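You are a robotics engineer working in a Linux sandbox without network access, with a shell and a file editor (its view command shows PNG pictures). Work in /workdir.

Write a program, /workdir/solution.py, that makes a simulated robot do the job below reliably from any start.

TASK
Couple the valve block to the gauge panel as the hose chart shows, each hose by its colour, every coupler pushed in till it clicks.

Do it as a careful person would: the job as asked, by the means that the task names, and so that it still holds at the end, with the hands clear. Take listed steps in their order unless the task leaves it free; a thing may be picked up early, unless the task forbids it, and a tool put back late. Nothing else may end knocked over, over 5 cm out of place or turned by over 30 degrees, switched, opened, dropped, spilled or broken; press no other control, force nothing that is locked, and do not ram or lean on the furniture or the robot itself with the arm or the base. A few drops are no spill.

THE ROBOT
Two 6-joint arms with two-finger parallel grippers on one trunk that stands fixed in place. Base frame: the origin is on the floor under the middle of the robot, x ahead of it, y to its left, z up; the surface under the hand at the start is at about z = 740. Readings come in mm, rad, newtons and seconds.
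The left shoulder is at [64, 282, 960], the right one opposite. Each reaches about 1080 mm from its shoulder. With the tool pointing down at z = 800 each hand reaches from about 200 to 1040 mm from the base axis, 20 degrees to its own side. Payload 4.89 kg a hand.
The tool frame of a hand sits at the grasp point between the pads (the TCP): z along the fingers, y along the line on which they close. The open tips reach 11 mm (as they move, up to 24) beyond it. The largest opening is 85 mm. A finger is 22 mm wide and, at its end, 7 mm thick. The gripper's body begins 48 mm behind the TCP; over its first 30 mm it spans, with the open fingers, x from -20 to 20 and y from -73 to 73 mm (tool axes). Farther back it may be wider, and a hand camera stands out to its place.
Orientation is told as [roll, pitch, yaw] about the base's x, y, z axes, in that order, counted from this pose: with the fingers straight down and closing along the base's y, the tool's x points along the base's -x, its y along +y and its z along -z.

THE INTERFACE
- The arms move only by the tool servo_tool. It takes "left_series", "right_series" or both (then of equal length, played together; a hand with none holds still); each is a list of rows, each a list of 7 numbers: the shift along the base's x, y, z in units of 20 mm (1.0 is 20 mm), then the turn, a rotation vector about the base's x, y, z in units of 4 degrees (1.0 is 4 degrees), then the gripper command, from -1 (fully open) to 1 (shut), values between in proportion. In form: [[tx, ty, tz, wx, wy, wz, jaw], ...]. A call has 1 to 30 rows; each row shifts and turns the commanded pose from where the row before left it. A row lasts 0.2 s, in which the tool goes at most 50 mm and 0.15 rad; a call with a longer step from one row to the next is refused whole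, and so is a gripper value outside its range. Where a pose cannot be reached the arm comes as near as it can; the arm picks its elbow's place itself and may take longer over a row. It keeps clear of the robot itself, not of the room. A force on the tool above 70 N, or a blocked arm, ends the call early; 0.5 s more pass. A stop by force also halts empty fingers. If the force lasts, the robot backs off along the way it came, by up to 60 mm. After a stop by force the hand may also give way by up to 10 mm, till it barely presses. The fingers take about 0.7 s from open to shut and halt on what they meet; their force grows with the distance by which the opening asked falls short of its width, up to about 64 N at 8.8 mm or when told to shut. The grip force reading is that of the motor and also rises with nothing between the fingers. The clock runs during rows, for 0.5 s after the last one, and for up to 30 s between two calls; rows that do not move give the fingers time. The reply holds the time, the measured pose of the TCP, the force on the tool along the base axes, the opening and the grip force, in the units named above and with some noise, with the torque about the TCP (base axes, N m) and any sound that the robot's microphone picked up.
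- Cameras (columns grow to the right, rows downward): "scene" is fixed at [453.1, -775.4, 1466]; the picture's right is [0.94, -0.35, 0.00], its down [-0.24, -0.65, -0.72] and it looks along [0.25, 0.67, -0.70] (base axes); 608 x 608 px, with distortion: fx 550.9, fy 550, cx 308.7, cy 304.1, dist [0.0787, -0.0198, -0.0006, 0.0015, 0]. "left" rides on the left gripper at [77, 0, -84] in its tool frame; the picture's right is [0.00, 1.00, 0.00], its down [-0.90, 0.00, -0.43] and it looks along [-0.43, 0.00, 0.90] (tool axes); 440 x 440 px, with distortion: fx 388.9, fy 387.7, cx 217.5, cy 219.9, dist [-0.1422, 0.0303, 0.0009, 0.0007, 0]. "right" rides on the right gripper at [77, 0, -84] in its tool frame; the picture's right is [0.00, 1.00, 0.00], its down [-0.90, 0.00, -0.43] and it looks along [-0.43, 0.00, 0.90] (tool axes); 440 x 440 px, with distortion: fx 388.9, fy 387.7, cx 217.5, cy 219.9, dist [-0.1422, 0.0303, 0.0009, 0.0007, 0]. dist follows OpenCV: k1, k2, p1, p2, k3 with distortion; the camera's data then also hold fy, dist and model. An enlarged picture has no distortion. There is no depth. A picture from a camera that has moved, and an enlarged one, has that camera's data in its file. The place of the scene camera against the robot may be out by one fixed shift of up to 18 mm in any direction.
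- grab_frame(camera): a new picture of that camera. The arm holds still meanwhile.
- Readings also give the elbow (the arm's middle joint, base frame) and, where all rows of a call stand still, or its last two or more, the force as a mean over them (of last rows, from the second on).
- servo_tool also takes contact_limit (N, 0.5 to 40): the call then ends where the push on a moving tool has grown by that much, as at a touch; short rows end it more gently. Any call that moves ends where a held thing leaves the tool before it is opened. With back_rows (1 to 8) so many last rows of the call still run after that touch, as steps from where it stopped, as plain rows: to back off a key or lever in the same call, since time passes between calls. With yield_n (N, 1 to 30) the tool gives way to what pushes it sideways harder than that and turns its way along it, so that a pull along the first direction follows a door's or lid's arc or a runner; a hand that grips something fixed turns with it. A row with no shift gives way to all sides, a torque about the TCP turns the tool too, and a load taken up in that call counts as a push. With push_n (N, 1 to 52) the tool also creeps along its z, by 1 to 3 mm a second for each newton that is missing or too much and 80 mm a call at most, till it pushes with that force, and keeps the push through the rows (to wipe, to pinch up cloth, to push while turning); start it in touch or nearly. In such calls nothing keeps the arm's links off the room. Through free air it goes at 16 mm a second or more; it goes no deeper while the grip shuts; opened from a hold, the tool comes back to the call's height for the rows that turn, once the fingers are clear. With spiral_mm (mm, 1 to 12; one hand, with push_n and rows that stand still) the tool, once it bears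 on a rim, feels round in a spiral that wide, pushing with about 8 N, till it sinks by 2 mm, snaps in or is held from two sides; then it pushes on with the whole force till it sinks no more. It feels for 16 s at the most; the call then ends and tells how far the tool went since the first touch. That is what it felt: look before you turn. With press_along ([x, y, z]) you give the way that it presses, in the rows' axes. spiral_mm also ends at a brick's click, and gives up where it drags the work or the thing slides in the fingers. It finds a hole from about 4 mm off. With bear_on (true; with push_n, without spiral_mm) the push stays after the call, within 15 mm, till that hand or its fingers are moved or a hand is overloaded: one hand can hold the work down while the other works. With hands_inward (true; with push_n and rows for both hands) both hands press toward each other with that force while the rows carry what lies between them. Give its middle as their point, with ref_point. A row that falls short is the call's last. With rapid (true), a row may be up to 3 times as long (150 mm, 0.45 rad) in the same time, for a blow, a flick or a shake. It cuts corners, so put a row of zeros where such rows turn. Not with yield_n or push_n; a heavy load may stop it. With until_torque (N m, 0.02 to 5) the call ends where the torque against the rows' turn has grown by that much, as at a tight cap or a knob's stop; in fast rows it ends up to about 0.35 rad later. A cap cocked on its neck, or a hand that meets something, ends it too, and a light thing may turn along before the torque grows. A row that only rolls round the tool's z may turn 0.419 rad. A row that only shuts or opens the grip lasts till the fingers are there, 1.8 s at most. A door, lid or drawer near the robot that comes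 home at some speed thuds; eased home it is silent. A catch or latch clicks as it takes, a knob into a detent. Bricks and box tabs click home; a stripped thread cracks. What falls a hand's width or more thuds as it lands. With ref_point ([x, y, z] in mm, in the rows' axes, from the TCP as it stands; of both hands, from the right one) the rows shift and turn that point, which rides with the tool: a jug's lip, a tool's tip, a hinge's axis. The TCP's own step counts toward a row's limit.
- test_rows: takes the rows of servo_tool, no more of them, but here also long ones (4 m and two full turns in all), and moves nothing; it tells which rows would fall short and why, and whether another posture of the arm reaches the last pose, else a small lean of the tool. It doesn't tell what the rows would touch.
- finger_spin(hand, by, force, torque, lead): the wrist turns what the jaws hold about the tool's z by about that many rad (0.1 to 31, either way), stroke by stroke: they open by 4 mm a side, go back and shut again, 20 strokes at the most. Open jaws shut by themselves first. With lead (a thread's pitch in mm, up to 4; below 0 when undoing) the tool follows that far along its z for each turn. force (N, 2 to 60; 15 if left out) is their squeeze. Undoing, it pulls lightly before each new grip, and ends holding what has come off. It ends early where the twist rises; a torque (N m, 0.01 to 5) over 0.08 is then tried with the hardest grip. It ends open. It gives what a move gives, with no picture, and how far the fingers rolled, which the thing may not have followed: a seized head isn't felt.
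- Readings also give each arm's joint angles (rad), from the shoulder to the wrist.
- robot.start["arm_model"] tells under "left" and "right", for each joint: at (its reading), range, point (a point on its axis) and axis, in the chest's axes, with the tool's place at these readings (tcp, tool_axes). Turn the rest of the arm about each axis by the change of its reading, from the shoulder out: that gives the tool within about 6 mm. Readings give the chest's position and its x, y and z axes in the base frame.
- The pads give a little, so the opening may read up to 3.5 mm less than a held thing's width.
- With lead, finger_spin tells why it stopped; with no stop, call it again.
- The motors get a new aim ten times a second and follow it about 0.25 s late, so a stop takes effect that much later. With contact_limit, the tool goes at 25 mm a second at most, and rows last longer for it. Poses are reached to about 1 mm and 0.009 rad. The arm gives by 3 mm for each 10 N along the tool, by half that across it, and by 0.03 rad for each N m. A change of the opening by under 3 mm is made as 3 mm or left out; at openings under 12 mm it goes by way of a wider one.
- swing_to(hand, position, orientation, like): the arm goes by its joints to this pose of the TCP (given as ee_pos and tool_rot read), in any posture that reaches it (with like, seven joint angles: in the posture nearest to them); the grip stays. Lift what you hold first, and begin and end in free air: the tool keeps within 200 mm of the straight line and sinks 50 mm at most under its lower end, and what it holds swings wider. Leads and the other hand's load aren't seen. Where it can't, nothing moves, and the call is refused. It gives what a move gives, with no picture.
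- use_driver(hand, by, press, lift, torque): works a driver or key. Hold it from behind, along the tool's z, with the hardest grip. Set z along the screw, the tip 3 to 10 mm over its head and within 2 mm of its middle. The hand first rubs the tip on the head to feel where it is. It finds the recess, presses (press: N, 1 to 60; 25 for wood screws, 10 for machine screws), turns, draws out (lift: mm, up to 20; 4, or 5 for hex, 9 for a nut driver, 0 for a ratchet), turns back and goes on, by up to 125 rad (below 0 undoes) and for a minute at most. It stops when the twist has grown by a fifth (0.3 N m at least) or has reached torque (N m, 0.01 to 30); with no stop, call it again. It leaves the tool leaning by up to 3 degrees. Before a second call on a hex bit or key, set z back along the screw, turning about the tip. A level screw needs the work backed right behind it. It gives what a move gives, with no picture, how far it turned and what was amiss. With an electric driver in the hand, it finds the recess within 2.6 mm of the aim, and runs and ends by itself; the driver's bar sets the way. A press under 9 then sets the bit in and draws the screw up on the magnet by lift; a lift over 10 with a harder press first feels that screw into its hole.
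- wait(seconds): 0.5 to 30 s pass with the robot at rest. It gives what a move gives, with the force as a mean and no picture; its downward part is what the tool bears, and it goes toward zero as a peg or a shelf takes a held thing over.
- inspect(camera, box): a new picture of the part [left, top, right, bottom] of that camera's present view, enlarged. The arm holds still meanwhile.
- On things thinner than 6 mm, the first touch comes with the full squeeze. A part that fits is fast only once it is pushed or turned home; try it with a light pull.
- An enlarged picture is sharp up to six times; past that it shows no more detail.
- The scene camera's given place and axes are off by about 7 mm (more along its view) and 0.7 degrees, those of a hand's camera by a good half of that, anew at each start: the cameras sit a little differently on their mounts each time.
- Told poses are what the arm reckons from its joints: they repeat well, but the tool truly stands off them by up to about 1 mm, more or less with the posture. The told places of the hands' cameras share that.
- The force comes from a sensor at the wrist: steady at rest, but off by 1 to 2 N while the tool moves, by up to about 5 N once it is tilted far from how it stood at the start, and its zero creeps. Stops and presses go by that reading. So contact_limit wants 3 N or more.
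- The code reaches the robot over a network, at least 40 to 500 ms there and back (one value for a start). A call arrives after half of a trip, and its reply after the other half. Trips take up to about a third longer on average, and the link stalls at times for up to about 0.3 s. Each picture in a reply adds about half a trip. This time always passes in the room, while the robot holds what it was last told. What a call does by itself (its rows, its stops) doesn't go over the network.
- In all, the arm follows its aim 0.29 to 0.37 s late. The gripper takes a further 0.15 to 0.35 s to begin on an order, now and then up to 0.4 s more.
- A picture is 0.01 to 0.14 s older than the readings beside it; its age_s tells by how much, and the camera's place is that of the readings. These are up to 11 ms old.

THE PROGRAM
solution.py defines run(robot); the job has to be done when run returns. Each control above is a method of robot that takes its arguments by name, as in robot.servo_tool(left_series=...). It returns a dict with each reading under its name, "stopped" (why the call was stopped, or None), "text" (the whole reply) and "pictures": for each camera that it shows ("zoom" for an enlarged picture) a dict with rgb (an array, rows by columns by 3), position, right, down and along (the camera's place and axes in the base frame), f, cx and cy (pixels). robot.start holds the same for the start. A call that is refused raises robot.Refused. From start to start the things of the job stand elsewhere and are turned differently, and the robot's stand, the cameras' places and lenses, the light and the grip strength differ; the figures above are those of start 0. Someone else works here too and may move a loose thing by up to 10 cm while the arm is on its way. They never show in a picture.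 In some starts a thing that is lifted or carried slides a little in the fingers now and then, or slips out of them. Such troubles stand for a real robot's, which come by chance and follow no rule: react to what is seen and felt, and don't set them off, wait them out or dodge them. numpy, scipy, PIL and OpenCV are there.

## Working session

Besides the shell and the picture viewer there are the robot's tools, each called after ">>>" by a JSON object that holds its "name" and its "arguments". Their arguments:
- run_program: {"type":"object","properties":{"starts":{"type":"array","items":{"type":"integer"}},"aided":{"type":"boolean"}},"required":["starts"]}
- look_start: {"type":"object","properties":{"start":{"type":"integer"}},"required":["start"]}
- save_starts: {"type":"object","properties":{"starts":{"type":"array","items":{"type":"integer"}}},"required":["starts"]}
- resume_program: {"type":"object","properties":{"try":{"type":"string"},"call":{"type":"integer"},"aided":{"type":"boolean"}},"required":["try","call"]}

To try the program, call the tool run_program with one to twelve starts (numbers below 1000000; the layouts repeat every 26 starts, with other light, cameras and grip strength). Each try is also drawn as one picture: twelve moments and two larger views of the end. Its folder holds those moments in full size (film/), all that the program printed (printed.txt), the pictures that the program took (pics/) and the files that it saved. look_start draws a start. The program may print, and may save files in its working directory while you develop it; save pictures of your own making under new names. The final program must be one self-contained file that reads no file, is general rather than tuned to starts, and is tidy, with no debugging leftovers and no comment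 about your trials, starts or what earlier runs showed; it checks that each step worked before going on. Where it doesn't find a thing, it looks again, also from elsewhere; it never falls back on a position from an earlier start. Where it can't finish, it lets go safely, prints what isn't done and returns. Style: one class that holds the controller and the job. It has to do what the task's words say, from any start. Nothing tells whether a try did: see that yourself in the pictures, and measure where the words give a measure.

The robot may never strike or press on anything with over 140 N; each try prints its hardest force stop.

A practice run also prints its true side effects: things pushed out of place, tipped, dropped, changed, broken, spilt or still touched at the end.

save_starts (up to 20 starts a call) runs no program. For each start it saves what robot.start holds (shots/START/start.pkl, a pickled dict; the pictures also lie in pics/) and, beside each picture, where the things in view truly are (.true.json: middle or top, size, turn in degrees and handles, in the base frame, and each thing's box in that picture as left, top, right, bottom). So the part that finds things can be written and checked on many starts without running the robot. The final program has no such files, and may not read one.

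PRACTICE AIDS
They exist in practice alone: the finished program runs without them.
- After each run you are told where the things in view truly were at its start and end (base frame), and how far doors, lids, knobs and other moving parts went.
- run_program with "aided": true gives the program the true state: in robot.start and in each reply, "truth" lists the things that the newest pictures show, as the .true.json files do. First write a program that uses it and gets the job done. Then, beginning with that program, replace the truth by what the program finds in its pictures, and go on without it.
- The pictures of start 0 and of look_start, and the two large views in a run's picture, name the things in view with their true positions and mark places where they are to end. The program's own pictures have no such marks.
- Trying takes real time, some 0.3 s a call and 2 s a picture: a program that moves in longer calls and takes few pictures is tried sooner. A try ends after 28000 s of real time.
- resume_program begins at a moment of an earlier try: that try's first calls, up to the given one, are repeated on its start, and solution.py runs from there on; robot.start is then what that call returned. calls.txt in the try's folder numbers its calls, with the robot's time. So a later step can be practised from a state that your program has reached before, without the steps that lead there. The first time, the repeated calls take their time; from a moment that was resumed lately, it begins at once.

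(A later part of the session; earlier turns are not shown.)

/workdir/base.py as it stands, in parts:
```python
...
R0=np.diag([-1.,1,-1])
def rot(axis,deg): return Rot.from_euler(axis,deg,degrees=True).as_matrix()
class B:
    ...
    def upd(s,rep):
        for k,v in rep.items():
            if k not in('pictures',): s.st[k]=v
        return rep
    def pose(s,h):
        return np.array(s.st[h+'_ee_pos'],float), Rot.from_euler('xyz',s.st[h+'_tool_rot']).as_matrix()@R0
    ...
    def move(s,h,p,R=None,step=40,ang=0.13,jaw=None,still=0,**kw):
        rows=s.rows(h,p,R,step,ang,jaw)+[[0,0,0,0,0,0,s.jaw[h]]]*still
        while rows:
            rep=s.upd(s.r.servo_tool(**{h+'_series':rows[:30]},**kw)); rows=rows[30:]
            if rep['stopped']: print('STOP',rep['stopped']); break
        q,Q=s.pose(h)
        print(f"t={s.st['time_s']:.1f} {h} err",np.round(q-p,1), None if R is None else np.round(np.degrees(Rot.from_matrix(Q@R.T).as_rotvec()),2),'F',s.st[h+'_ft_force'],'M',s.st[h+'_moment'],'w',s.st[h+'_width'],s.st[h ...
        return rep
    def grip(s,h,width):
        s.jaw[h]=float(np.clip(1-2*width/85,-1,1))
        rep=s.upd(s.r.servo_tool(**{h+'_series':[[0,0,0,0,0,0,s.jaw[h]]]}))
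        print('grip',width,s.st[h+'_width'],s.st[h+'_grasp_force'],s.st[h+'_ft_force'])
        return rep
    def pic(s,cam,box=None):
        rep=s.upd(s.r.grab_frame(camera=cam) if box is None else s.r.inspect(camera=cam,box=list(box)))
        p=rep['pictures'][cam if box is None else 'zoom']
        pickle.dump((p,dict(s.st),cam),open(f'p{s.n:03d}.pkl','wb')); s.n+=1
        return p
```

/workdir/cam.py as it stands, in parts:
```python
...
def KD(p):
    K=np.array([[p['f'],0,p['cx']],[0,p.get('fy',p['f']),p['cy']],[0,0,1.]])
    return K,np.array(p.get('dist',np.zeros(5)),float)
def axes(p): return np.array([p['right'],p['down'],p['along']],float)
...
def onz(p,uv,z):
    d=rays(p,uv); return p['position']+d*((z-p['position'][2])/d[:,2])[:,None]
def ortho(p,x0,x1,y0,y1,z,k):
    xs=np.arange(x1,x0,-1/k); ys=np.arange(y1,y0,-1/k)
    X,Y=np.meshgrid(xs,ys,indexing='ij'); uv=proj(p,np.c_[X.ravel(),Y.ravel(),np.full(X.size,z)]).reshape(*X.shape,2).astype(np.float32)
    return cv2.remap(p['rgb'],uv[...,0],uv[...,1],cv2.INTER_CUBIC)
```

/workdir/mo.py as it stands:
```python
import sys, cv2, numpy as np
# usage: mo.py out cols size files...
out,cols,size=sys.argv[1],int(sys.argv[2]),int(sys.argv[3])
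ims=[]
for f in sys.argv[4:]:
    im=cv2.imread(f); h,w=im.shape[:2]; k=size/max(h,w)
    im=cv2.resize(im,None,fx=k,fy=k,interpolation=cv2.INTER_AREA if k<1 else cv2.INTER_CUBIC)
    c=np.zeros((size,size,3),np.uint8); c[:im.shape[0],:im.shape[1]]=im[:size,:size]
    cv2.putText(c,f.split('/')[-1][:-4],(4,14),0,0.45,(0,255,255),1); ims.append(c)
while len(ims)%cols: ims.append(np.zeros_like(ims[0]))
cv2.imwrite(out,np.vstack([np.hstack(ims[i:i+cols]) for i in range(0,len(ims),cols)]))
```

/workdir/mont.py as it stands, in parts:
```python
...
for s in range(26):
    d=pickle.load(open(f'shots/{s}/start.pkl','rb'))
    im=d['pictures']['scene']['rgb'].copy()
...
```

>>> {"name": "run_program", "arguments": {"starts": [0,9]}}

```text
start 0: the program ran to its end; ended at 71 s after 51 calls; force stops 0; side effects: none; picture: runs/005_start0/film.png
truly, at the start (base frame, mm): red test hose middle [862.0, -336.0, 743.0]; red coupler middle [711.0, -310.0, 748.0], turned -92.0 degrees; red coupler middle [710.0, -350.0, 748.0], turned -92.0 degrees; blue test hose middle [831.0, 292.0, 745.0]; blue coupler middle [730.0, 408.0, 748.0], turned -126.0 degrees; blue coupler middle [705.0, 377.0, 748.0], turned -132.0 degrees; yellow test hose middle [770.0, 177.0, 743.0]; yellow coupler middle [619.0, 203.0, 748.0], turned -92.0 degrees; yellow coupler middle [616.0, 163.0, 748.0], turned -92.0 degrees; green test hose middle [743.0, -470.0, 743.0]; green coupler middle [590.0, -459.0, 748.0], turned -86.0 degrees; green coupler middle [592.0, -499.0, 748.0], turned -86.0 degrees; black test hose middle [861.0, 318.0, 745.0]; black coupler middle [708.0, 322.0, 748.0], turned -86.0 degrees; black coupler middle [714.0, 284.0, 748.0], turned -90.0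 degrees; orange test hose middle [740.0, -259.0, 743.0]
truly, at the end (base frame, mm): red test hose middle [862.0, -336.0, 743.0]; red coupler middle [711.0, -310.0, 748.0], turned -92.0 degrees; red coupler middle [710.0, -350.0, 748.0], turned -92.0 degrees; blue test hose middle [831.0, 292.0, 745.0]; yellow test hose middle [770.0, 177.0, 743.0]; yellow coupler middle [619.0, 203.0, 748.0], turned -92.0 degrees; yellow coupler middle [616.0, 163.0, 748.0], turned -92.0 degrees; green test hose middle [743.0, -470.0, 743.0]; green coupler middle [590.0, -459.0, 748.0], turned -86.0 degrees; green coupler middle [592.0, -499.0, 748.0], turned -86.0 degrees; black test hose middle [861.0, 318.0, 745.0]; orange test hose middle [740.0, -259.0, 743.0]; orange coupler middle [587.0, -257.0, 748.0], turned -83.0 degrees; orange coupler middle [592.0, -297.0, 748.0], turned -83.0 degrees; parts scale tare button middle [676.0, 790.0, 864.0], slid to -0.0 (shut 0.0, open 2.0)
truly, parts that move: parts scale tare button slides from 0 (shut) to 2 (open) mm: -0 at the start, -0 to -0 on the way, -0 at the end
6 -0.2  0.6] [-0.02 -0.29  0.01] F [-0.2, 2.0, 0.4] M [-0.21, 0.0, 0.04] w 85.3 0.0
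t=13.9 right err [ -0.3 -99.2  -1.1] [25.92 -0.03 -9.01] F [0.5, 0.9, 0.8] M [-0.09, 0.06, 0.03] w 85.3 0.0
t=17.0 right err [-1.1 -0.5  1.1] [ 0.11  0.09 -0.09] F [-0.4, -0.3, -1.8] M [0.04, -0.13, -0.03] w 85.3 0.2
t=19.6 right err [-104.1   -0.2  -12.8] [  0.28 -27.7   -0.04] F [0.8, 0.2, 0.5] M [0.01, 0.12, 0.01] w 85.3 0.0
t=22.5 right err [-0.4 -0.3  0.3] [ 0.    0.2  -0.23] F [-0.5, 0.5, -0.2] M [-0.06, -0.07, -0.01] w 85.3 0.0
t=25.1 right err [-0.8  0.2 -0.7] [-0.11 -0.2  -0.15] F [0.2, 0.4, -1.0] M [-0.03, 0.06, 0.01] w 85.3 0.2
t=27.9 right err [ 0.  -0.6  0.3] [ 0.   -0.03  0.23] F [0.0, 0.6, -0.5] M [-0.06, 0.02, -0.01] w 85.3 0.1
t=30.0 right err [ -0.9 -51.4   0.3] [ 0.   -0.2   0.29] F [-0.5, 0.1, -0.8] M [0.02, -0.04, -0.03] w 85.3 0.1
t=31.8 right err [  53.2  -13.  -102.2] [ 10.55 -12.17 -76.81] F [0.2, 0.4, -0.6] M [-0.03, 0.05, 0.0] w 85.3 0.0
t=36.4 right err [-0.4 -1.  -0.3] [ 0.   -0.23  0.17] F [-0.5, 0.4, -1.6] M [-0.03, -0.07, -0.03] w 85.3 0.1
t=40.0 left err [-0.4  0.2 -0.3] [-0.11 -0.32  0.02] F [0.5, 0.0, -0.9] M [0.0, 0.1, -0.01] w 85.3 0.1
t=42.2 left err [-34.3 -11.8  -0.9] [  3.33  -9.73 -25.78] F [-0.1, 0.2, -0.6] M [-0.05, 0.01, 0.01] w 85.3 0.0
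t=44.1 left err [-34.3  28.5  -0.7] [-3.86 -9.85 53.37] F [0.0, 0.3, -1.0] M [-0.07, 0.03, 0.01] w 85.3 0.1
t=45.9 left err [-16.7  98.2  15.3] [-24.58  -7.76  20.19] F [0.1, -0.1, -0.8] M [0.0, 0.04, -0.02] w 85.3 0.1
t=48.6 left err [ 0.9 -0.2  0.3] [ 0.02 -0.    0.17] F [0.1, -0.9, -3.3] M [-0.09, 0.13, -0.04] w 85.3 0.1
t=51.6 left err [-0.4  0.4 -0.3] [-0.28  0.32  0.07] F [1.1, 0.0, 0.2] M [0.0, 0.14, -0.01] w 85.3 0.1
t=54.1 left err [-123.1    0.5  -15.3] [-5.000e-02 -3.257e+01  3.000e-02] F [0.7, 0.1, -0.1] M [-0.02, 0.08, 0.01] w 85.3 0.1
t=56.7 left err [-0.2 -0.2  0.2] [ 0.11  0.2  -0.13] F [0.0, 0.8, -0.8] M [-0.12, 0.02, 0.02] w 85.3 0.0
t=59.4 left err [-0.4  0.1 -0.1] [-0.   -0.2  -0.11] F [-0.2, 0.2, -0.6] M [-0.04, -0.01, 0.0] w 85.3 0.1
t=62.0 left err [-45.7  49.8  -0.3] [-0.   -0.2  -0.11] F [0.5, 0.5, 0.5] M [-0.09, 0.05, -0.01] w 85.3 0.1
t=64.6 left err [ 0.3 -0.1  0. ] [-0.39 -0.03  0.41] F [0.5, 0.0, -0.2] M [-0.02, 0.06, 0.0] w 85.3 0.1
t=66.5 left err [  53.4   97.6 -101.9] [-10.28 -12.06  76.43] F [0.6, -0.1, -0.6] M [0.01, 0.08, -0.01] w 85.3 0.0
t=70.8 left err [0.  0.6 0.2] [-0.4  -0.11 -0.  ] F [0.6, 0.2, -0.3] M [-0.02, 0.07, -0.02] w 85.3 0.1
57.930057764053345

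start 9: the program ran to its end; ended at 61 s after 51 calls; force stops 0; side effects: none; picture: runs/005_start9/film.png
truly, at the start (base frame, mm): red test hose middle [918.0, -488.0, 743.0]; red coupler middle [776.0, -430.0, 748.0], turned -105.0 degrees; red coupler middle [766.0, -468.0, 748.0], turned -105.0 degrees; blue test hose middle [948.0, 293.0, 743.0]; blue coupler middle [795.0, 297.0, 748.0], turned -84.0 degrees; blue coupler middle [799.0, 258.0, 748.0], turned -84.0 degrees; yellow test hose middle [892.0, 78.0, 743.0]; yellow coupler middle [747.0, 103.0, 748.0], turned -104.0 degrees; yellow coupler middle [737.0, 64.0, 748.0], turned -104.0 degrees; green test hose middle [806.0, -597.0, 743.0]; green coupler middle [659.0, -555.0, 748.0], turned -98.0 degrees; green coupler middle [653.0, -595.0, 748.0], turned -98.0 degrees; black test hose middle [903.0, 184.0, 743.0]; black coupler middle [750.0, 184.0, 748.0], turned -82.0 degrees; black coupler middle [755.0, 144.0, 748.0], turned -82.0 degrees; orange test hose middle [847.0, -369.0, 743.0]
truly, at the end (base frame, mm): red test hose middle [918.0, -488.0, 743.0]; red coupler middle [776.0, -430.0, 748.0], turned -105.0 degrees; red coupler middle [766.0, -468.0, 748.0], turned -105.0 degrees; blue test hose middle [948.0, 293.0, 743.0]; blue coupler middle [795.0, 297.0, 748.0], turned -84.0 degrees; blue coupler middle [799.0, 258.0, 748.0], turned -84.0 degrees; yellow test hose middle [892.0, 78.0, 743.0]; yellow coupler middle [747.0, 103.0, 748.0], turned -104.0 degrees; yellow coupler middle [737.0, 64.0, 748.0], turned -104.0 degrees; green test hose middle [806.0, -597.0, 743.0]; green coupler middle [659.0, -555.0, 748.0], turned -98.0 degrees; green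 coupler middle [653.0, -595.0, 748.0], turned -98.0 degrees; black test hose middle [903.0, 184.0, 743.0]; black coupler middle [750.0, 184.0, 748.0], turned -82.0 degrees; black coupler middle [755.0, 144.0, 748.0], turned -82.0 degrees; orange test hose middle [847.0, -369.0, 743.0]
-0.23 -0.26] F [-0.4, 1.5, -0.6] M [-0.18, -0.02, 0.13] w 85.2 0.1
t=12.7 right err [ -0.8 -98.8   0.2] [25.66 -0.22 -9.52] F [-0.4, 1.0, -0.4] M [-0.11, -0.04, 0.06] w 85.2 0.1
t=15.4 right err [-1.  -0.5  0.1] [-0.    0.2   0.23] F [0.5, -0.1, 0.7] M [0.02, 0.09, 0.0] w 85.2 0.2
t=17.6 right err [-104.2   -0.5  -13.5] [ -0.13 -27.81  -0.05] F [0.5, 0.9, -0.2] M [-0.11, 0.05, 0.05] w 85.2 0.1
t=20.1 right err [-0.6 -0.2  0.8] [-0.    0.08  0.11] F [0.2, 0.7, 0.2] M [-0.08, 0.02, 0.03] w 85.2 0.0
t=22.3 right err [ 0.1  0.4 -0.5] [-0.    0.2   0.11] F [-0.1, 0.4, 0.0] M [-0.03, -0.03, 0.02] w 85.2 0.1
t=24.7 right err [-0.1 -0.7 -0.2] [ 0.23 -0.32  0.08] F [-0.5, 0.7, -0.3] M [-0.1, -0.07, 0.02] w 85.2 0.1
t=26.7 right err [ -1.6 -47.3  -0.6] [ 0.17 -0.43 -0.43] F [-0.2, 0.5, 0.5] M [-0.06, -0.07, 0.02] w 85.2 0.1
t=28.1 right err [  52.2   -8.5 -102.3] [ 10.72 -12.6  -77.03] F [0.4, 1.1, 0.4] M [-0.13, 0.05, 0.01] w 85.2 0.0
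t=32.3 right err [ 0.3 -0.5  0.3] [0.29 0.17 0.29] F [0.4, 0.5, 0.5] M [-0.06, 0.07, 0.02] w 85.2 0.1
t=35.8 left err [-0.2 -0.5 -0.3] [-0.11  0.08  0.02] F [-0.3, -0.5, -1.1] M [0.06, -0.01, -0.03] w 85.2 0.0
t=37.6 left err [-34.8 -13.   -0.4] [  3.36  -9.59 -26.05] F [-0.6, -0.3, -0.6] M [-0.01, -0.04, -0.05] w 85.2 0.1
t=39.0 left err [-34.8  27.4  -0.6] [-3.92 -9.82 52.69] F [-0.6, -0.1, -0.6] M [-0.03, -0.06, -0.08] w 85.2 0.1
t=40.4 left err [-16.8  97.3  15.5] [-24.54  -7.6   20.03] F [-0.6, -0.2, -0.3] M [-0.04, -0.03, -0.08] w 85.2 0.1
t=42.7 left err [ 0.1 -0.   0.6] [-0.09 -0.18  0.03] F [-1.4, -0.2, -0.3] M [-0.06, -0.14, -0.03] w 85.2 0.2
t=45.3 left err [ 0.2 -0.7  0.3] [ 0.23 -0.2   0.15] F [0.4, 0.7, 0.1] M [-0.07, 0.03, 0.02] w 85.2 0.1
t=47.2 left err [-1.229e+02  1.000e-01 -1.440e+01] [ -0.25 -32.68   0.14] F [-0.7, -0.4, -0.5] M [0.04, -0.06, -0.06] w 85.2 0.1
t=49.5 left err [-0.4  0.5 -1.3] [0.28 0.37 0.06] F [-0.2, -0.1, -0.4] M [0.0, 0.01, -0.02] w 85.2 0.0
t=51.7 left err [-0.5  0.2 -0.1] [ 0.   -0.09  0.  ] F [-0.4, -0.5, -0.8] M [0.07, -0.02, -0.03] w 85.2 0.1
t=53.7 left err [-45.6  49.5   0.1] [-0.06 -0.2   0.01] F [-0.1, -0.3, -0.8] M [0.02, 0.02, -0.03] w 85.2 0.0
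t=56.0 left err [ 0.2  0.2 -0.4] [ 0.   -0.09  0.11] F [-0.1, -0.2, -0.7] M [0.0, 0.04, -0.03] w 85.2 0.0
t=57.4 left err [  53.8   97.4 -101.7] [-10.37 -12.14  76.36] F [-0.3, -0.2, -1.0] M [0.01, -0.02, -0.03] w 85.2 0.1
t=61.4 left err [-0.2  0.4  0. ] [ 0.11  0.11 -0.  ] F [0.5, 0.5, -0.3] M [-0.06, 0.06, 0.0] w 85.2 0.1
51.35493016242981
```

```bash
ls /workdir/runs
```

```text
002_start1
004_start0
005_start0
005_start9
```

```bash
cd /workdir; python3 - <<'E'
s=open('base.py').read()
s=s.replace("""        q,Q=s.pose(h)
""","""        q,Q=s.pose(h)
        extra=[l for l in rep['text'].split('\\n') if not l.startswith(('left_','right_','chest','time_s','left joints','right joints'))]
        if extra: print('  >>',extra)
""")
open('base.py','w').write(s)
E
cat > ex3.py <<'E'
def look(b,h,target,dist,yaw,pitch,roll=0):
    R=rot('z',yaw)@rot('y',pitch)@rot('x',roll)@R0
    c=np.array(target,float)-dist*(R@np.array([-0.43,0,0.903]))
    b.move(h,c-R@np.array([77,0,-84.]),R,step=48,ang=0.145,still=2)
def run(robot):
    b=B(robot); t=time.time(); h='right'
    b.move('left',[600,450,1050],R0)
    look(b,h,[770,-40,770],330,0,10,0); look(b,h,[770,-40,770],330,40,25,0); look(b,h,[770,-40,770],330,-40,25,0)
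    al=45; c=np.array([587.,-257,748]); yaw=7
    R=rot('z',yaw)@rot('y',al)@R0
    a=rot('z',yaw)@np.array([-1.,0,0])
    corner=c-a*3-np.array([0,0,7.])
    p=corner-R@np.array([-11,0,24.])
    b.move(h,p+[0,0,100],R,step=30,ang=0.08,jaw=1-2*34/85,still=2); b.pic(h)
    b.move(h,p+[0,0,20],R,step=30,ang=0.08,still=2); b.pic(h)
    b.move(h,p,R,step=5,ang=0.08,still=2,contact_limit=8); b.pic(h)
    b.grip(h,0); b.pic(h); b.pic('scene',[200,250,400,450])
    b.move(h,p+[0,0,100],R,step=20,ang=0.08,still=2); b.pic(h); b.pic('scene')
    R2=rot('y',al-90)@R0
    b.move(h,[640,-257,900],R2,step=20,ang=0.08,still=2); b.pic(h); b.pic('scene')
    b.move(h,[640,-257,1100],R2,step=20,ang=0.08,still=2); b.pic('scene')
    b.move(h,[690,-151,860],R2,step=20,ang=0.08,still=2); b.pic(h); b.pic('scene')
    print(time.time()-t)
E
cat base.py ex3.py > solution.py
```

```text
(no output)
```

>>> {"name": "run_program", "arguments": {"starts": [0], "aided": true}}

```text
start 0: the program ran to its end; ended at 40 s after 24 calls; force stops 0; side effects: th orange a is still touched; picture: runs/006_start0/film.png
truly, at the start (base frame, mm): red test hose middle [862.0, -336.0, 743.0]; red coupler middle [711.0, -310.0, 748.0], turned -92.0 degrees; red coupler middle [710.0, -350.0, 748.0], turned -92.0 degrees; blue test hose middle [831.0, 292.0, 745.0]; blue coupler middle [730.0, 408.0, 748.0], turned -126.0 degrees; blue coupler middle [705.0, 377.0, 748.0], turned -132.0 degrees; yellow test hose middle [770.0, 177.0, 743.0]; yellow coupler middle [619.0, 203.0, 748.0], turned -92.0 degrees; yellow coupler middle [616.0, 163.0, 748.0], turned -92.0 degrees; green test hose middle [743.0, -470.0, 743.0]; green coupler middle [590.0, -459.0, 748.0], turned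 -86.0 degrees; green coupler middle [592.0, -499.0, 748.0], turned -86.0 degrees; black test hose middle [861.0, 318.0, 745.0]; black coupler middle [708.0, 322.0, 748.0], turned -86.0 degrees; black coupler middle [714.0, 284.0, 748.0], turned -90.0 degrees; orange test hose middle [740.0, -259.0, 743.0]
truly, at the end (base frame, mm): red test hose middle [862.0, -336.0, 743.0]; red coupler middle [711.0, -310.0, 748.0], turned -92.0 degrees; red coupler middle [710.0, -350.0, 748.0], turned -92.0 degrees; blue test hose middle [831.0, 292.0, 745.0]; blue coupler middle [730.0, 408.0, 748.0], turned -126.0 degrees; blue coupler middle [705.0, 377.0, 748.0], turned -132.0 degrees; yellow test hose middle [770.0, 177.0, 743.0]; yellow coupler middle [619.0, 203.0, 748.0], turned -92.0 degrees; yellow coupler middle [616.0, 163.0, 748.0], turned -92.0 degrees; green test hose middle [743.0, -470.0, 743.0]; green coupler middle [590.0, -459.0, 748.0], turned -86.0 degrees; green coupler middle [592.0, -499.0, 748.0], turned -86.0 degrees; black test hose middle [861.0, 318.0, 745.0]; black coupler middle [708.0, 322.0, 748.0], turned -86.0 degrees; black coupler middle [714.0, 284.0, 748.0], turned -90.0 degrees; orange test hose middle [760.0, -219.0, 798.0]
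t=1.9 left err [-0.4 -0.3 -0.4] [-0.   -0.06 -0.29] F [0.9, 0.1, 0.0] M [0.0, 0.13, -0.01] w 85.3 0.0
t=4.3 right err [ 0.3 -0.2  0.3] [ 0.   -0.09  0.  ] F [-0.4, 0.0, -0.8] M [0.02, -0.03, -0.02] w 85.3 0.1
  >> ['right hand out of reach, approached as far as the arm can: row 3 (row 3: joint 3 at its end (1 is at the shoulder); short by 6.0 mm and 0.07 rad)']
t=5.9 right err [-30.6 -12.3  -0.4] [  3.23  -8.56 -23.18] F [0.6, 0.5, -0.6] M [-0.04, 0.09, 0.0] w 85.3 0.1
  >> ['right hand out of reach, approached as far as the arm can: row 2 (row 2: joint 3 at its end (1 is at the shoulder); short by 7.0 mm and 0.14 rad)']
t=7.4 right err [-28.2  23.2  -0.2] [-2.94 -8.15 48.44] F [0.0, 0.7, 0.0] M [-0.06, 0.01, 0.03] w 85.3 0.0
t=11.0 right err [-1.  -0.3 -0.6] [0.26 0.24 0.11] F [0.1, 1.6, 1.4] M [-0.08, -0.07, 0.16] w 34.4 0.0
t=13.6 right err [-0.1 -0.6  0.2] [ 0.09 -0.07 -0.38] F [-0.1, 1.6, 1.3] M [-0.08, -0.07, 0.16] w 34.4 0.1
t=16.6 right err [0.3 0.2 0.1] [ 0.09 -0.07  0.14] F [-0.2, 0.7, 0.8] M [0.0, -0.03, 0.06] w 34.4 0.0
grip 0 16.0 63.6 [-0.5, 1.2, 1.3]
t=22.6 right err [-0.5  0.7  0.4] [ 0.09 -0.07  0.14] F [-0.5, 0.8, 0.2] M [-0.02, -0.05, 0.07] w 16.0 63.7
t=29.2 right err [ 0.2 -0.3  0. ] [0.08 0.02 0.2 ] F [-0.5, -1.0, -3.6] M [0.0, -0.43, 0.06] w 16.0 64.0
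t=34.0 right err [ 0.7 -0.2  0.4] [0.08 0.02 0.2 ] F [-0.1, -1.0, -3.8] M [0.02, -0.39, 0.07] w 16.0 63.7
t=38.9 right err [-0.3  0.  -1.1] [0.08 0.02 0.2 ] F [-1.0, -1.2, -3.8] M [0.03, -0.5, 0.09] w 16.0 63.5
49.28403949737549
```

```bash
cd /workdir; d=$(ls -d runs/* | tail -1); python3 mo.py v/a.png 4 440 $(ls $d/pics/*.png | grep -v 000_)
```

```text
(no output)
```

View /workdir/v/a.png

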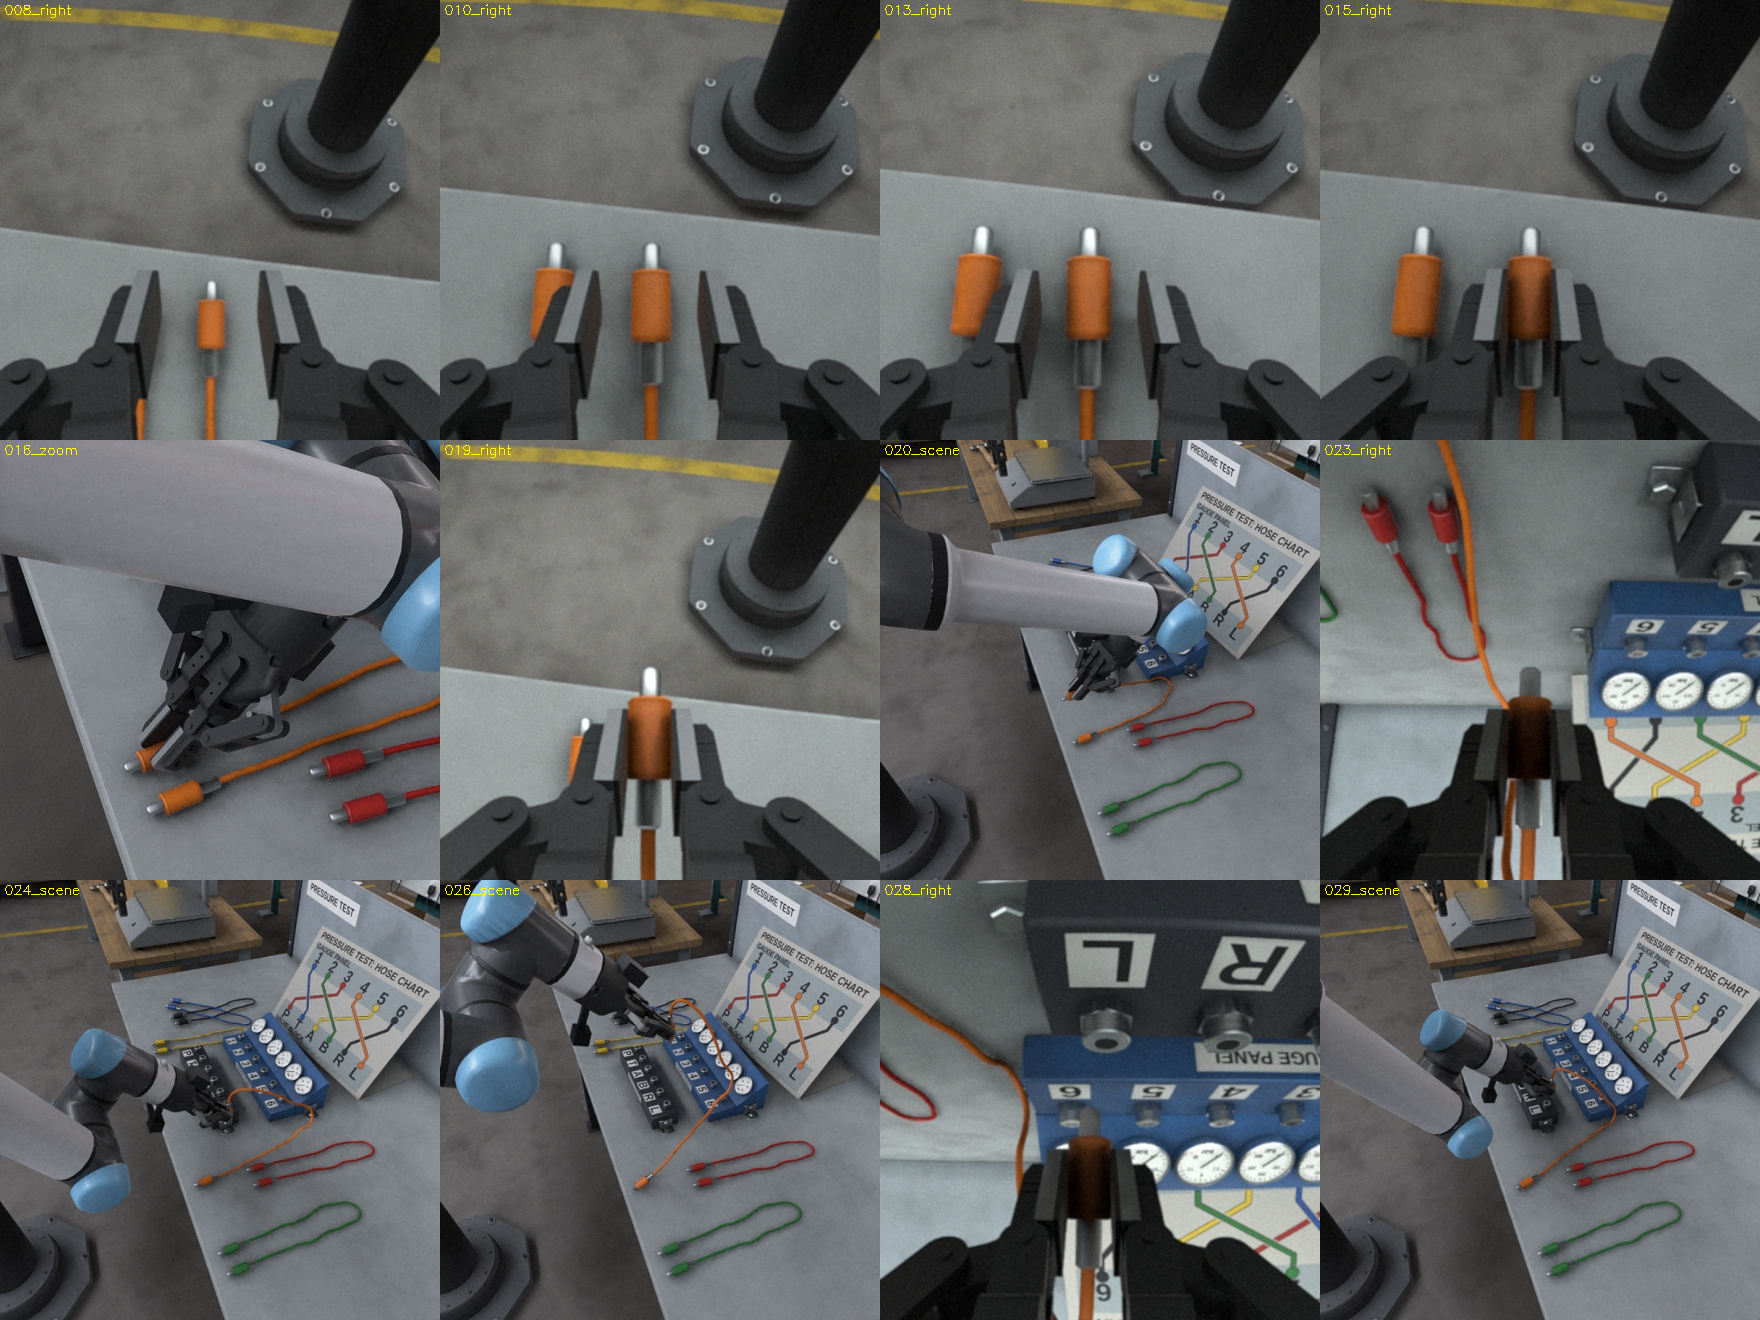

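```bash
cd /workdir; cat > t.py <<'E'
import json, numpy as np, pickle, cv2
from cam import *
for s in range(26):
    T=json.load(open(f'shots/{s}/pics/000_scene.true.json'))['things']
    o=[]
    for c in ['blue','black','yellow','orange','red','green']:
        h=[t for t in T if t['name']==c+' test hose'][0]
        cs=[t for t in T if t['name']==c+' coupler']
        if cs: o.append(f"{c[:3]} {cs[0]['centre'][0]:.0f},{cs[0]['centre'][1]:.0f},{cs[0]['yaw']+90:.0f}"+('' if max(t['centre'][2] for t in cs)<750 else f"(z{max(t['centre'][2] for t in cs):.0f})"))
        else: o.append(f"{c[:3]} ~{min(k[0] for k in h['corners'])-27:.0f},{h['centre'][1]:.0f}")
    print(s,' | '.join(o), min(t['foot_top_z'][0] for t in T if 'foot_top_z' in t))
ims=[]
for s in range(26):
    d=pickle.load(open(f'shots/{s}/start.pkl','rb'))
    im=ortho(d['pictures']['scene'],400,1250,-800,750,740,0.29).copy()
    for x in range(500,1250,100): cv2.line(im,(0,int((1250-x)*.29)),(8,int((1250-x)*.29)),(255,255,0))
    cv2.line(im,(int(750*.29),0),(int(750*.29),300),(255,255,0)); cv2.putText(im,str(s),(10,20),0,.6,(255,255,0),2)
    ims.append(im)
ims+=[ims[0]*0]*2
cv2.imwrite('v/a.png',np.vstack([np.hstack(ims[i:i+4]) for i in range(0,28,4)])[...,::-1])
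E
python3 t.py
```

```text
0 blu 730,408,-36 | bla 708,322,4 | yel 619,203,-2 | ora ~587,-259 | red 711,-310,-2 | gre 590,-459,4 740.0
1 blu 676,360,12 | bla 687,246,0 | yel 784,186,-16 | ora ~645,-157 | red 714,-378,14 | gre 678,-478,30 740.0
2 blu 796,329,-3 | bla 656,342,-1 | yel 664,147,-23 | ora ~645,-261 | red 652,-320,-4 | gre 791,-453,31 740.0
3 blu 712,474,34 | bla 597,392,11 | yel 648,240,30 | ora ~652,-221 | red 722,-294,-22 | gre 654,-406,-18 740.0
4 blu 724,474,22 | bla 761,351,-10 | yel 648,231,-9 | ora ~750,-183 | red 747,-296,8 | gre 692,-410,-14 740.0
5 blu 746,412,-43 | bla 661,326,18 | yel 652,207,26 | ora ~754,-298 | red 740,-351,-39 | gre 645,-442,12 740.0
6 blu 734,436,3 | bla 599,402,7 | yel 661,287,0 | ora ~602,-185 | red 605,-291,6 | gre 706,-395,-5 739.0
7 blu 793,484,-3 | bla 687,428,1 | yel 666,328,-19 | ora ~676,-137 | red 734,-223,-6 | gre 647,-284,32 740.0
8 blu 692,447,26 | bla 695,317,-34 | yel 627,163,-33 | ora ~690,-263 | red 594,-324,8 | gre 617,-414,-7 740.0
9 blu 795,297,6 | bla 750,184,8 | yel 747,103,-14 | ora ~695,-369 | red 776,-430,-15 | gre 659,-555,-8 740.0
10 blu 555,415,12 | bla 622,312,-22 | yel 675,196,26 | ora ~557,-263 | red 688,-365,14 | gre 559,-422,0 740.0
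11 blu 715,310,34 | bla 638,234,12 | yel 708,128,-36 | ora ~592,-384 | red 674,-440,-11 | gre 746,-540,-16 740.0
12 blu 742,380,-6 | bla 740,283,-10 | yel 766,181,7 | ora ~744,-310 | red 674,-382,-5 | gre 788,-452,-28 740.0
13 blu 671,473,-7 | bla 738,372,26 | yel 707,277,-16 | ora ~798,-254 | red 714,-290,8 | gre 815,-354,-29 740.0
14 blu 798,430,-14 | bla 728,319,36 | yel 786,230,-1 | ora ~652,-212 | red 706,-323,-4 | gre 713,-410,-30 739.0
15 blu 613,421,34 | bla 688,337,-11 | yel 618,154,-17 | ora ~666,-241 | red 600,-326,7 | gre 691,-469,-21 740.0
16 blu 650,421,27 | bla 657,293,28 | yel 699,207,-12 | ora ~584,-209 | red 643,-334,-7 | gre 704,-459,-29 740.0
17 blu 578,525,3 | bla 654,390,22 | yel 622,309,4 | ora 611,-132,24 | red 617,-237,4 | gre ~540,-302 740.0
18 blu 792,462,14 | bla 727,365,-8 | yel 674,244,34 | ora ~654,-129 | red 686,-283,11 | gre 767,-414,-9 740.0
19 blu 625,386,-19 | bla 699,282,3 | yel 663,172,39 | ora ~634,-338 | red 596,-371,-11 | gre 671,-498,-20 740.0
20 blu 670,328,11 | bla 565,286,8 | yel 553,169,-6 | ora ~694,-305 | red 683,-389,-29 | gre 560,-413,11 740.0
21 blu 662,435,1 | bla 684,343,4 | yel 651,247,-31 | ora ~593,-59 | red 599,-283,11 | gre 735,-388,18 740.0
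22 blu 729,515,15 | bla 668,291,-38 | yel 759,321,-6 | ora ~705,-196 | red 733,-233,16 | gre 639,-344,32 740.0
23 blu 565,345,28 | bla 607,232,11 | yel 560,154,-3 | ora ~695,-338 | red 689,-394,-2 | gre 582,-438,11 740.0
24 blu 656,422,5 | bla 559,296,-14 | yel 672,273,6 | ora ~594,-208 | red 665,-295,-12 | gre 562,-307,5 740.0
25 blu 646,483,32 | bla 757,365,-36 | yel 639,209,7 | ora ~647,-176 | red 643,-280,-6 | gre 787,-373,-7 740.0
```

View /workdir/v/a.png

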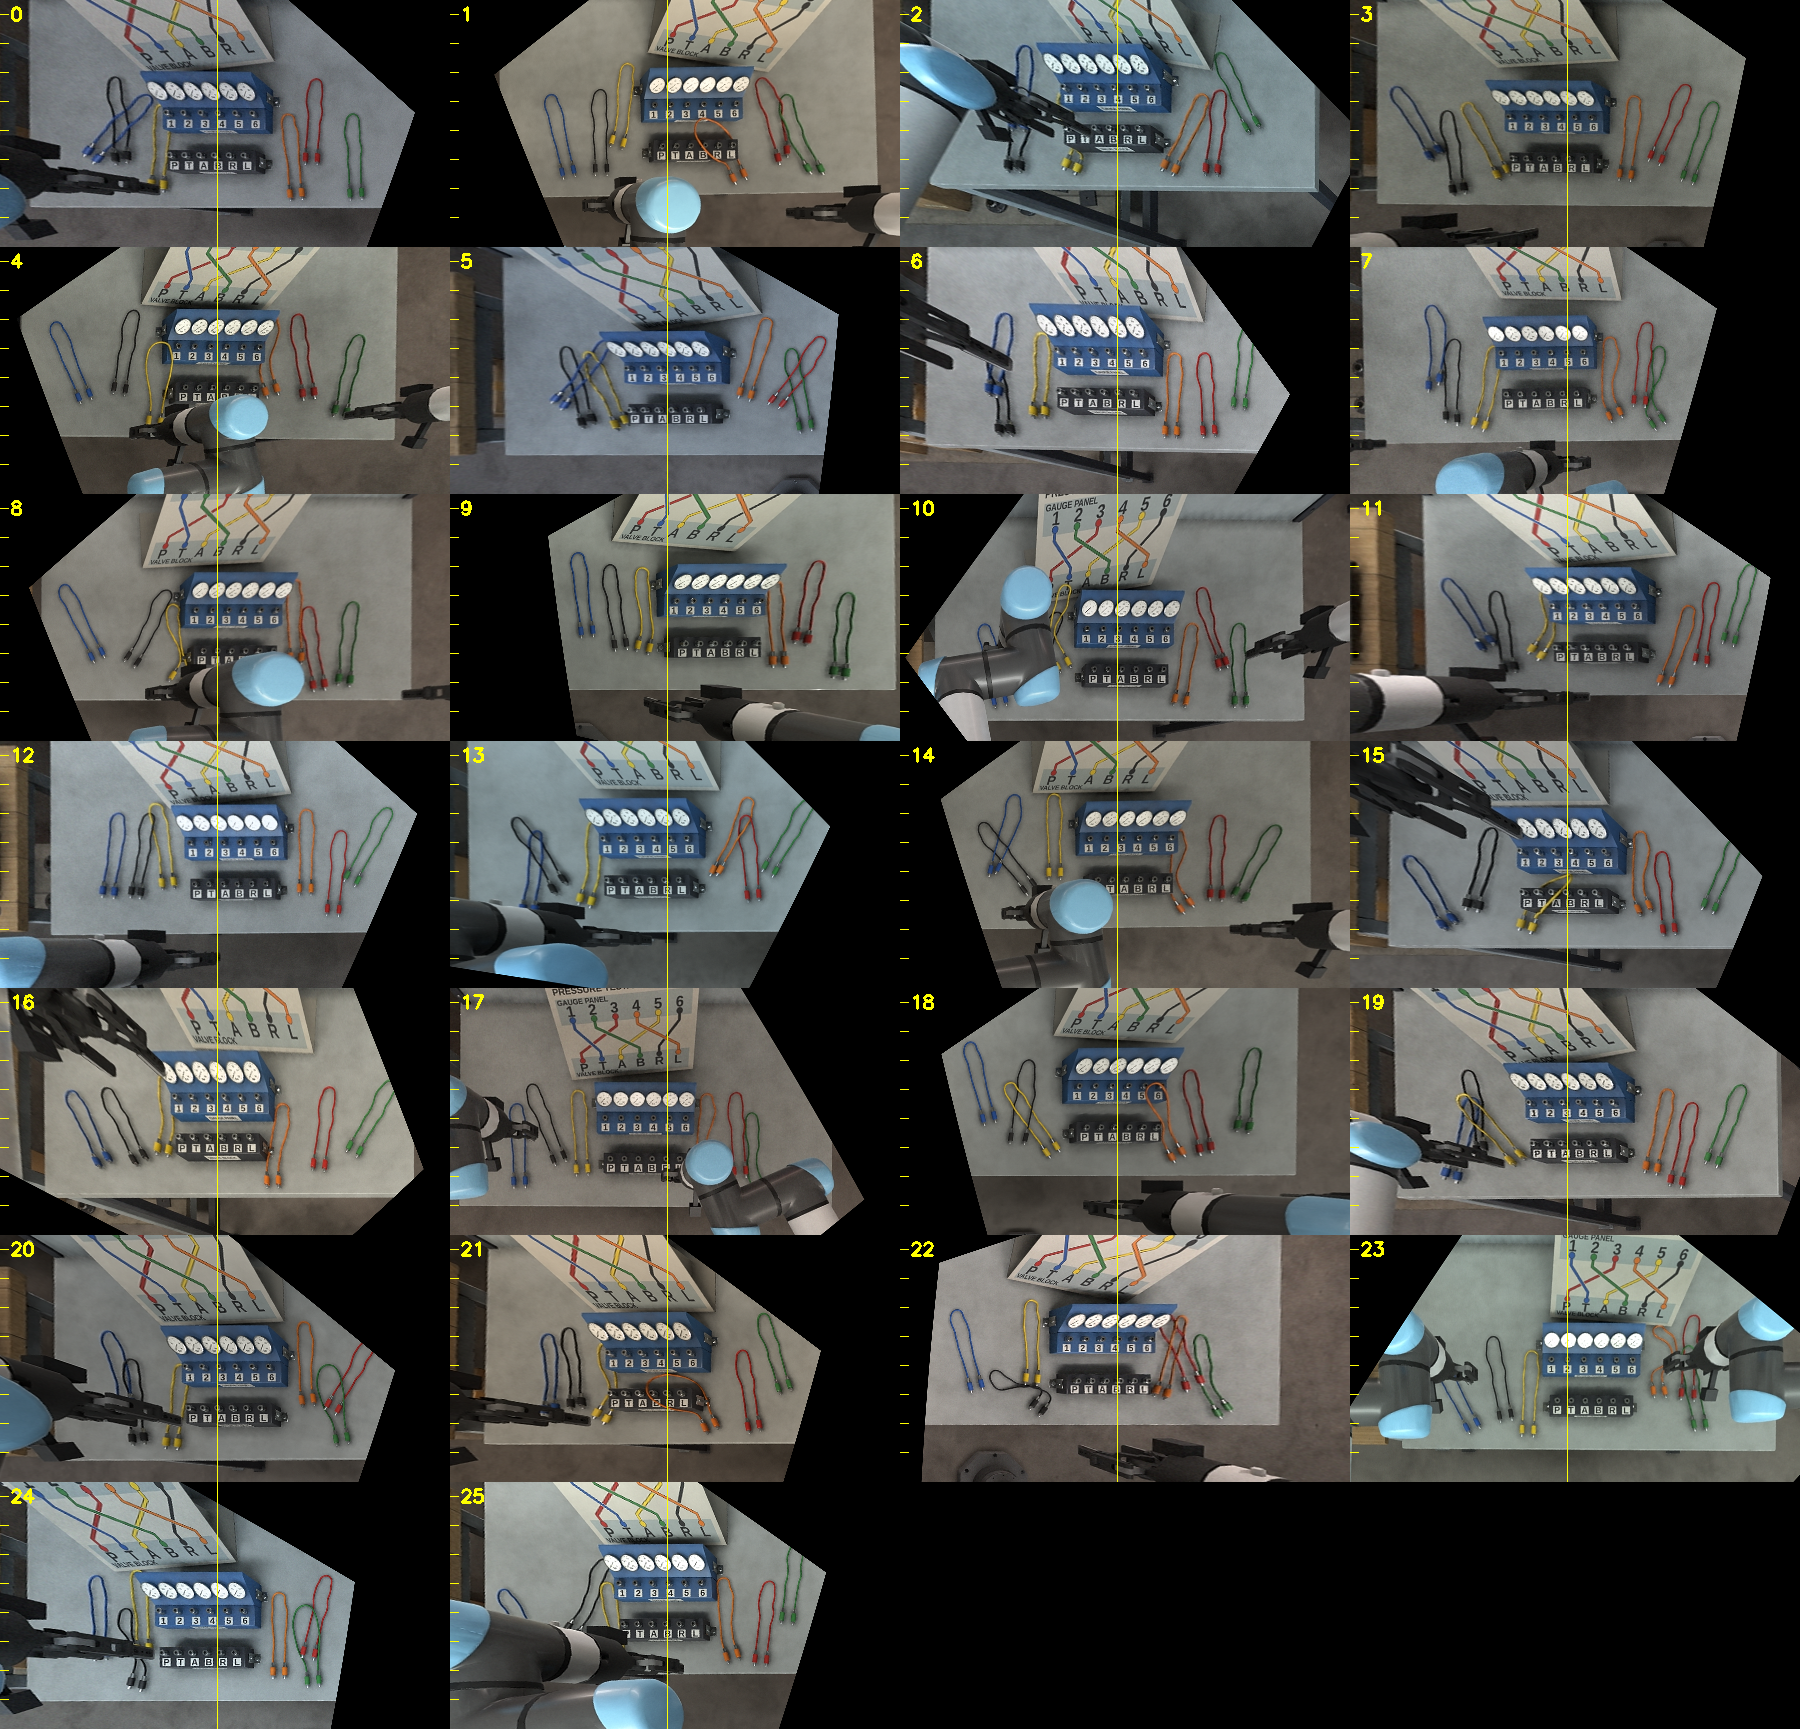

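```bash
cd /workdir
cat > ba.py <<'E'
from cam import *
import glob
from scipy.spatial.transform import Rotation as Rot
from scipy.optimize import least_squares
from scipy.ndimage import map_coordinates
R0=np.diag([-1.,1,-1])
def norm_pts(p,uv):
    K,D=KD(p); return cv2.undistortPointsIter(np.asarray(uv,float).reshape(-1,1,2),K,D,None,None,(3,30,1e-9)).reshape(-1,2)
def quads(p):
    g=p['rgb'].min(2).astype(np.float32); gs=cv2.GaussianBlur(g,(0,0),0.7)
    t=0.6*np.percentile(gs,90)
    cs,_=cv2.findContours((gs>t).astype(np.uint8),cv2.RETR_LIST,cv2.CHAIN_APPROX_NONE); out=[]
    for c in cs:
        if cv2.contourArea(c,True)>-120: continue
        h=cv2.convexHull(c); q=cv2.approxPolyDP(h,0.04*cv2.arcLength(h,True),True).reshape(-1,2).astype(float)
        if len(q)!=4 or q.min()<4 or q.max()>435: continue
        W=onz(p,q,768); L=np.linalg.norm(W-np.roll(W,1,0),axis=1)
        if L.min()<20 or L.max()>33: continue
        cen=q.mean(0); lines=[]; ok=True
        for i in range(4):
            a,b=q[i],q[(i+1)%4]; d=(b-a)/np.linalg.norm(b-a); n=np.array([d[1],-d[0]]); n*=np.sign(n@(a-cen))
            s=np.arange(-1.5,4.01,0.25); base=a+np.linspace(.15,.85,12)[:,None]*(b-a)
            P=base[:,None]+s[None,:,None]*n; pr=map_coordinates(gs,[P[...,1],P[...,0]],order=3)
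            gr=np.clip(-np.diff(pr,axis=1),0,None); gr=np.clip(gr-0.5*gr.max(1,keepdims=True),0,None)
            if gr.sum(1).min()<=0: ok=False;break
            e=base+((gr@(s[1:]-.125))/gr.sum(1))[:,None]*n
            e=norm_pts(p,e); m=e.mean(0); U,S,Vt=np.linalg.svd(e-m)
            if S[1]/12**.5*p['f']>0.3: ok=False
            lines.append(np.r_[Vt[1],-Vt[1]@m])
        if not ok: continue
        cor=np.array([np.cross(lines[i-1],lines[i]) for i in range(4)]); cor/=cor[:,2:]
        out.append(cor)
    return out
def load(run):
    out=[]
    for f in sorted(glob.glob(run+'/p*.pkl')):
        p,st,h=pickle.load(open(f,'rb'))
        R=Rot.from_euler('xyz',st[h+'_tool_rot']).as_matrix()@R0; t=np.array(st[h+'_ee_pos'])
        out.append((p,h,t,R))
    return out
if __name__=='__main__':
  for run,(vx,vy) in [('runs/005_start0',(705,-33)),('runs/005_start9',(780,-145))]:
    D=load(run)
    for p,h,t,R in D[::4]: print(h,np.round(R.T@(p['position']-t),1),np.round(Rot.from_matrix(R.T@axes(p).T).as_rotvec(degrees=True),2))
    for hand in ['right','left']:
        obs=[]; allc=[]
        for p,h,t,R in D:
            if h!=hand: continue
            for q in quads(p):
                d=q@axes(p); W=p['position']+d*((768-p['position'][2])/d[:,2])[:,None]; allc.append((p,q,W))
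        C=np.array([w.mean(0) for _,_,w in allc]); xm=(C[:,0].min()+C[:,0].max())/2
        vy=(C[C[:,0]<xm,1].max()+C[C[:,0]<xm,1].min())/2; vx=np.median(C[C[:,0]<xm,0])
        for p,q,W in allc:
            c=W.mean(0); row=int(c[0]>xm); i=np.round((vy-c[1])/(46,54)[row]+2.5)
            if not 0<=i<=5: continue
            obs.append((p,q,row,i,np.sign(W[:,:2]-c[:2])))
        def res(x):
            r=[]
            for p,q,row,i,sg in obs:
                cx,cy,z,yaw,pitch,sz=x[6+row*6:12+row*6]
                L=np.c_[sg[:,0]*sz/2,sg[:,1]*sz/2+(2.5-i)*pitch]; X=np.c_[cx+L[:,0]-yaw*L[:,1],cy+L[:,1]+yaw*L[:,0],np.full(4,z)]
                c=Rot.from_rotvec(x[3:6]).apply((X-p['position'])@axes(p).T)+x[:3]
                r.append((c[:,:2]/c[:,2:]-q[:,:2]).ravel()*p['f'])
            return np.concatenate(r)
        x0=np.r_[np.zeros(6),vx,vy,772,0,46,26,vx+143,vy,762,0,54,26]
        o=least_squares(res,x0,loss='soft_l1',f_scale=0.5); np.set_printoptions(suppress=True,precision=3,linewidth=200)
        print(run,hand,len(obs),'rms',res(o.x).std(),'\n cam',o.x[:3],np.degrees(o.x[3:6]),'\n',o.x[6:12],'\n',o.x[12:])
        pickle.dump(o.x,open(f'{run}/cal_{hand}.p','wb'))
E
python3 ba.py
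```

```text
right [ 77.    0.2 -84.9] [-19.98 -20.02  88.28]
right [ 76.8   0.7 -85.1] [-19.88 -19.89  88.34]
right [ 76.5   0.3 -84.7] [-20.   -19.97  88.33]
left [ 77.7   0.3 -84.5] [-19.94 -20.03  88.32]
left [ 77.7  -0.4 -84.5] [-19.94 -20.    88.26]
left [ 77.6  -0.5 -84.7] [-19.99 -19.9   88.31]
runs/005_start0 right 104 rms 0.24714868646092797 
 cam [-3.102  2.895  5.283] [ 0.194 -0.434  0.107] 
 [669.509 -28.544 782.458   0.002  45.968  26.533] 
 [807.566 -28.33  774.455   0.002  54.023  26.536]
runs/005_start0 left 105 rms 0.18725392910566857 
 cam [-2.517 -3.239  2.464] [ 0.288 -0.295  0.407] 
 [668.521 -29.255 783.033   0.002  45.992  26.593] 
 [806.539 -29.024 775.12    0.002  53.997  26.576]
right [ 76.8  -0.6 -84.9] [-19.95 -19.97  88.5 ]
right [ 76.7  -0.6 -84.6] [-19.99 -19.88  88.43]
right [ 76.3  -1.  -84.5] [-19.99 -19.94  88.42]
left [ 77.    0.5 -85.4] [-19.98 -19.94  88.39]
left [ 77.    0.6 -85.1] [-19.98 -19.92  88.37]
left [ 76.9   0.6 -84.7] [-19.96 -19.97  88.38]
runs/005_start9 right 70 rms 10.891077621936722 
 cam [1.732 3.018 4.164] [ 0.324 -0.118 -0.015] 
 [ 718.998 -101.594  781.178   -0.001   34.734   26.282] 
 [ 856.48  -130.427  774.922   -0.      53.945   26.218]
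runs/005_start9 left 67 rms 11.469792404913283 
 cam [-0.414 -2.711 -7.766] [-0.435 -0.089  0.237] 
 [ 718.576 -100.96   780.989   -0.001   34.619   26.473] 
 [ 856.297 -129.496  773.991   -0.001   53.899   26.484]
```

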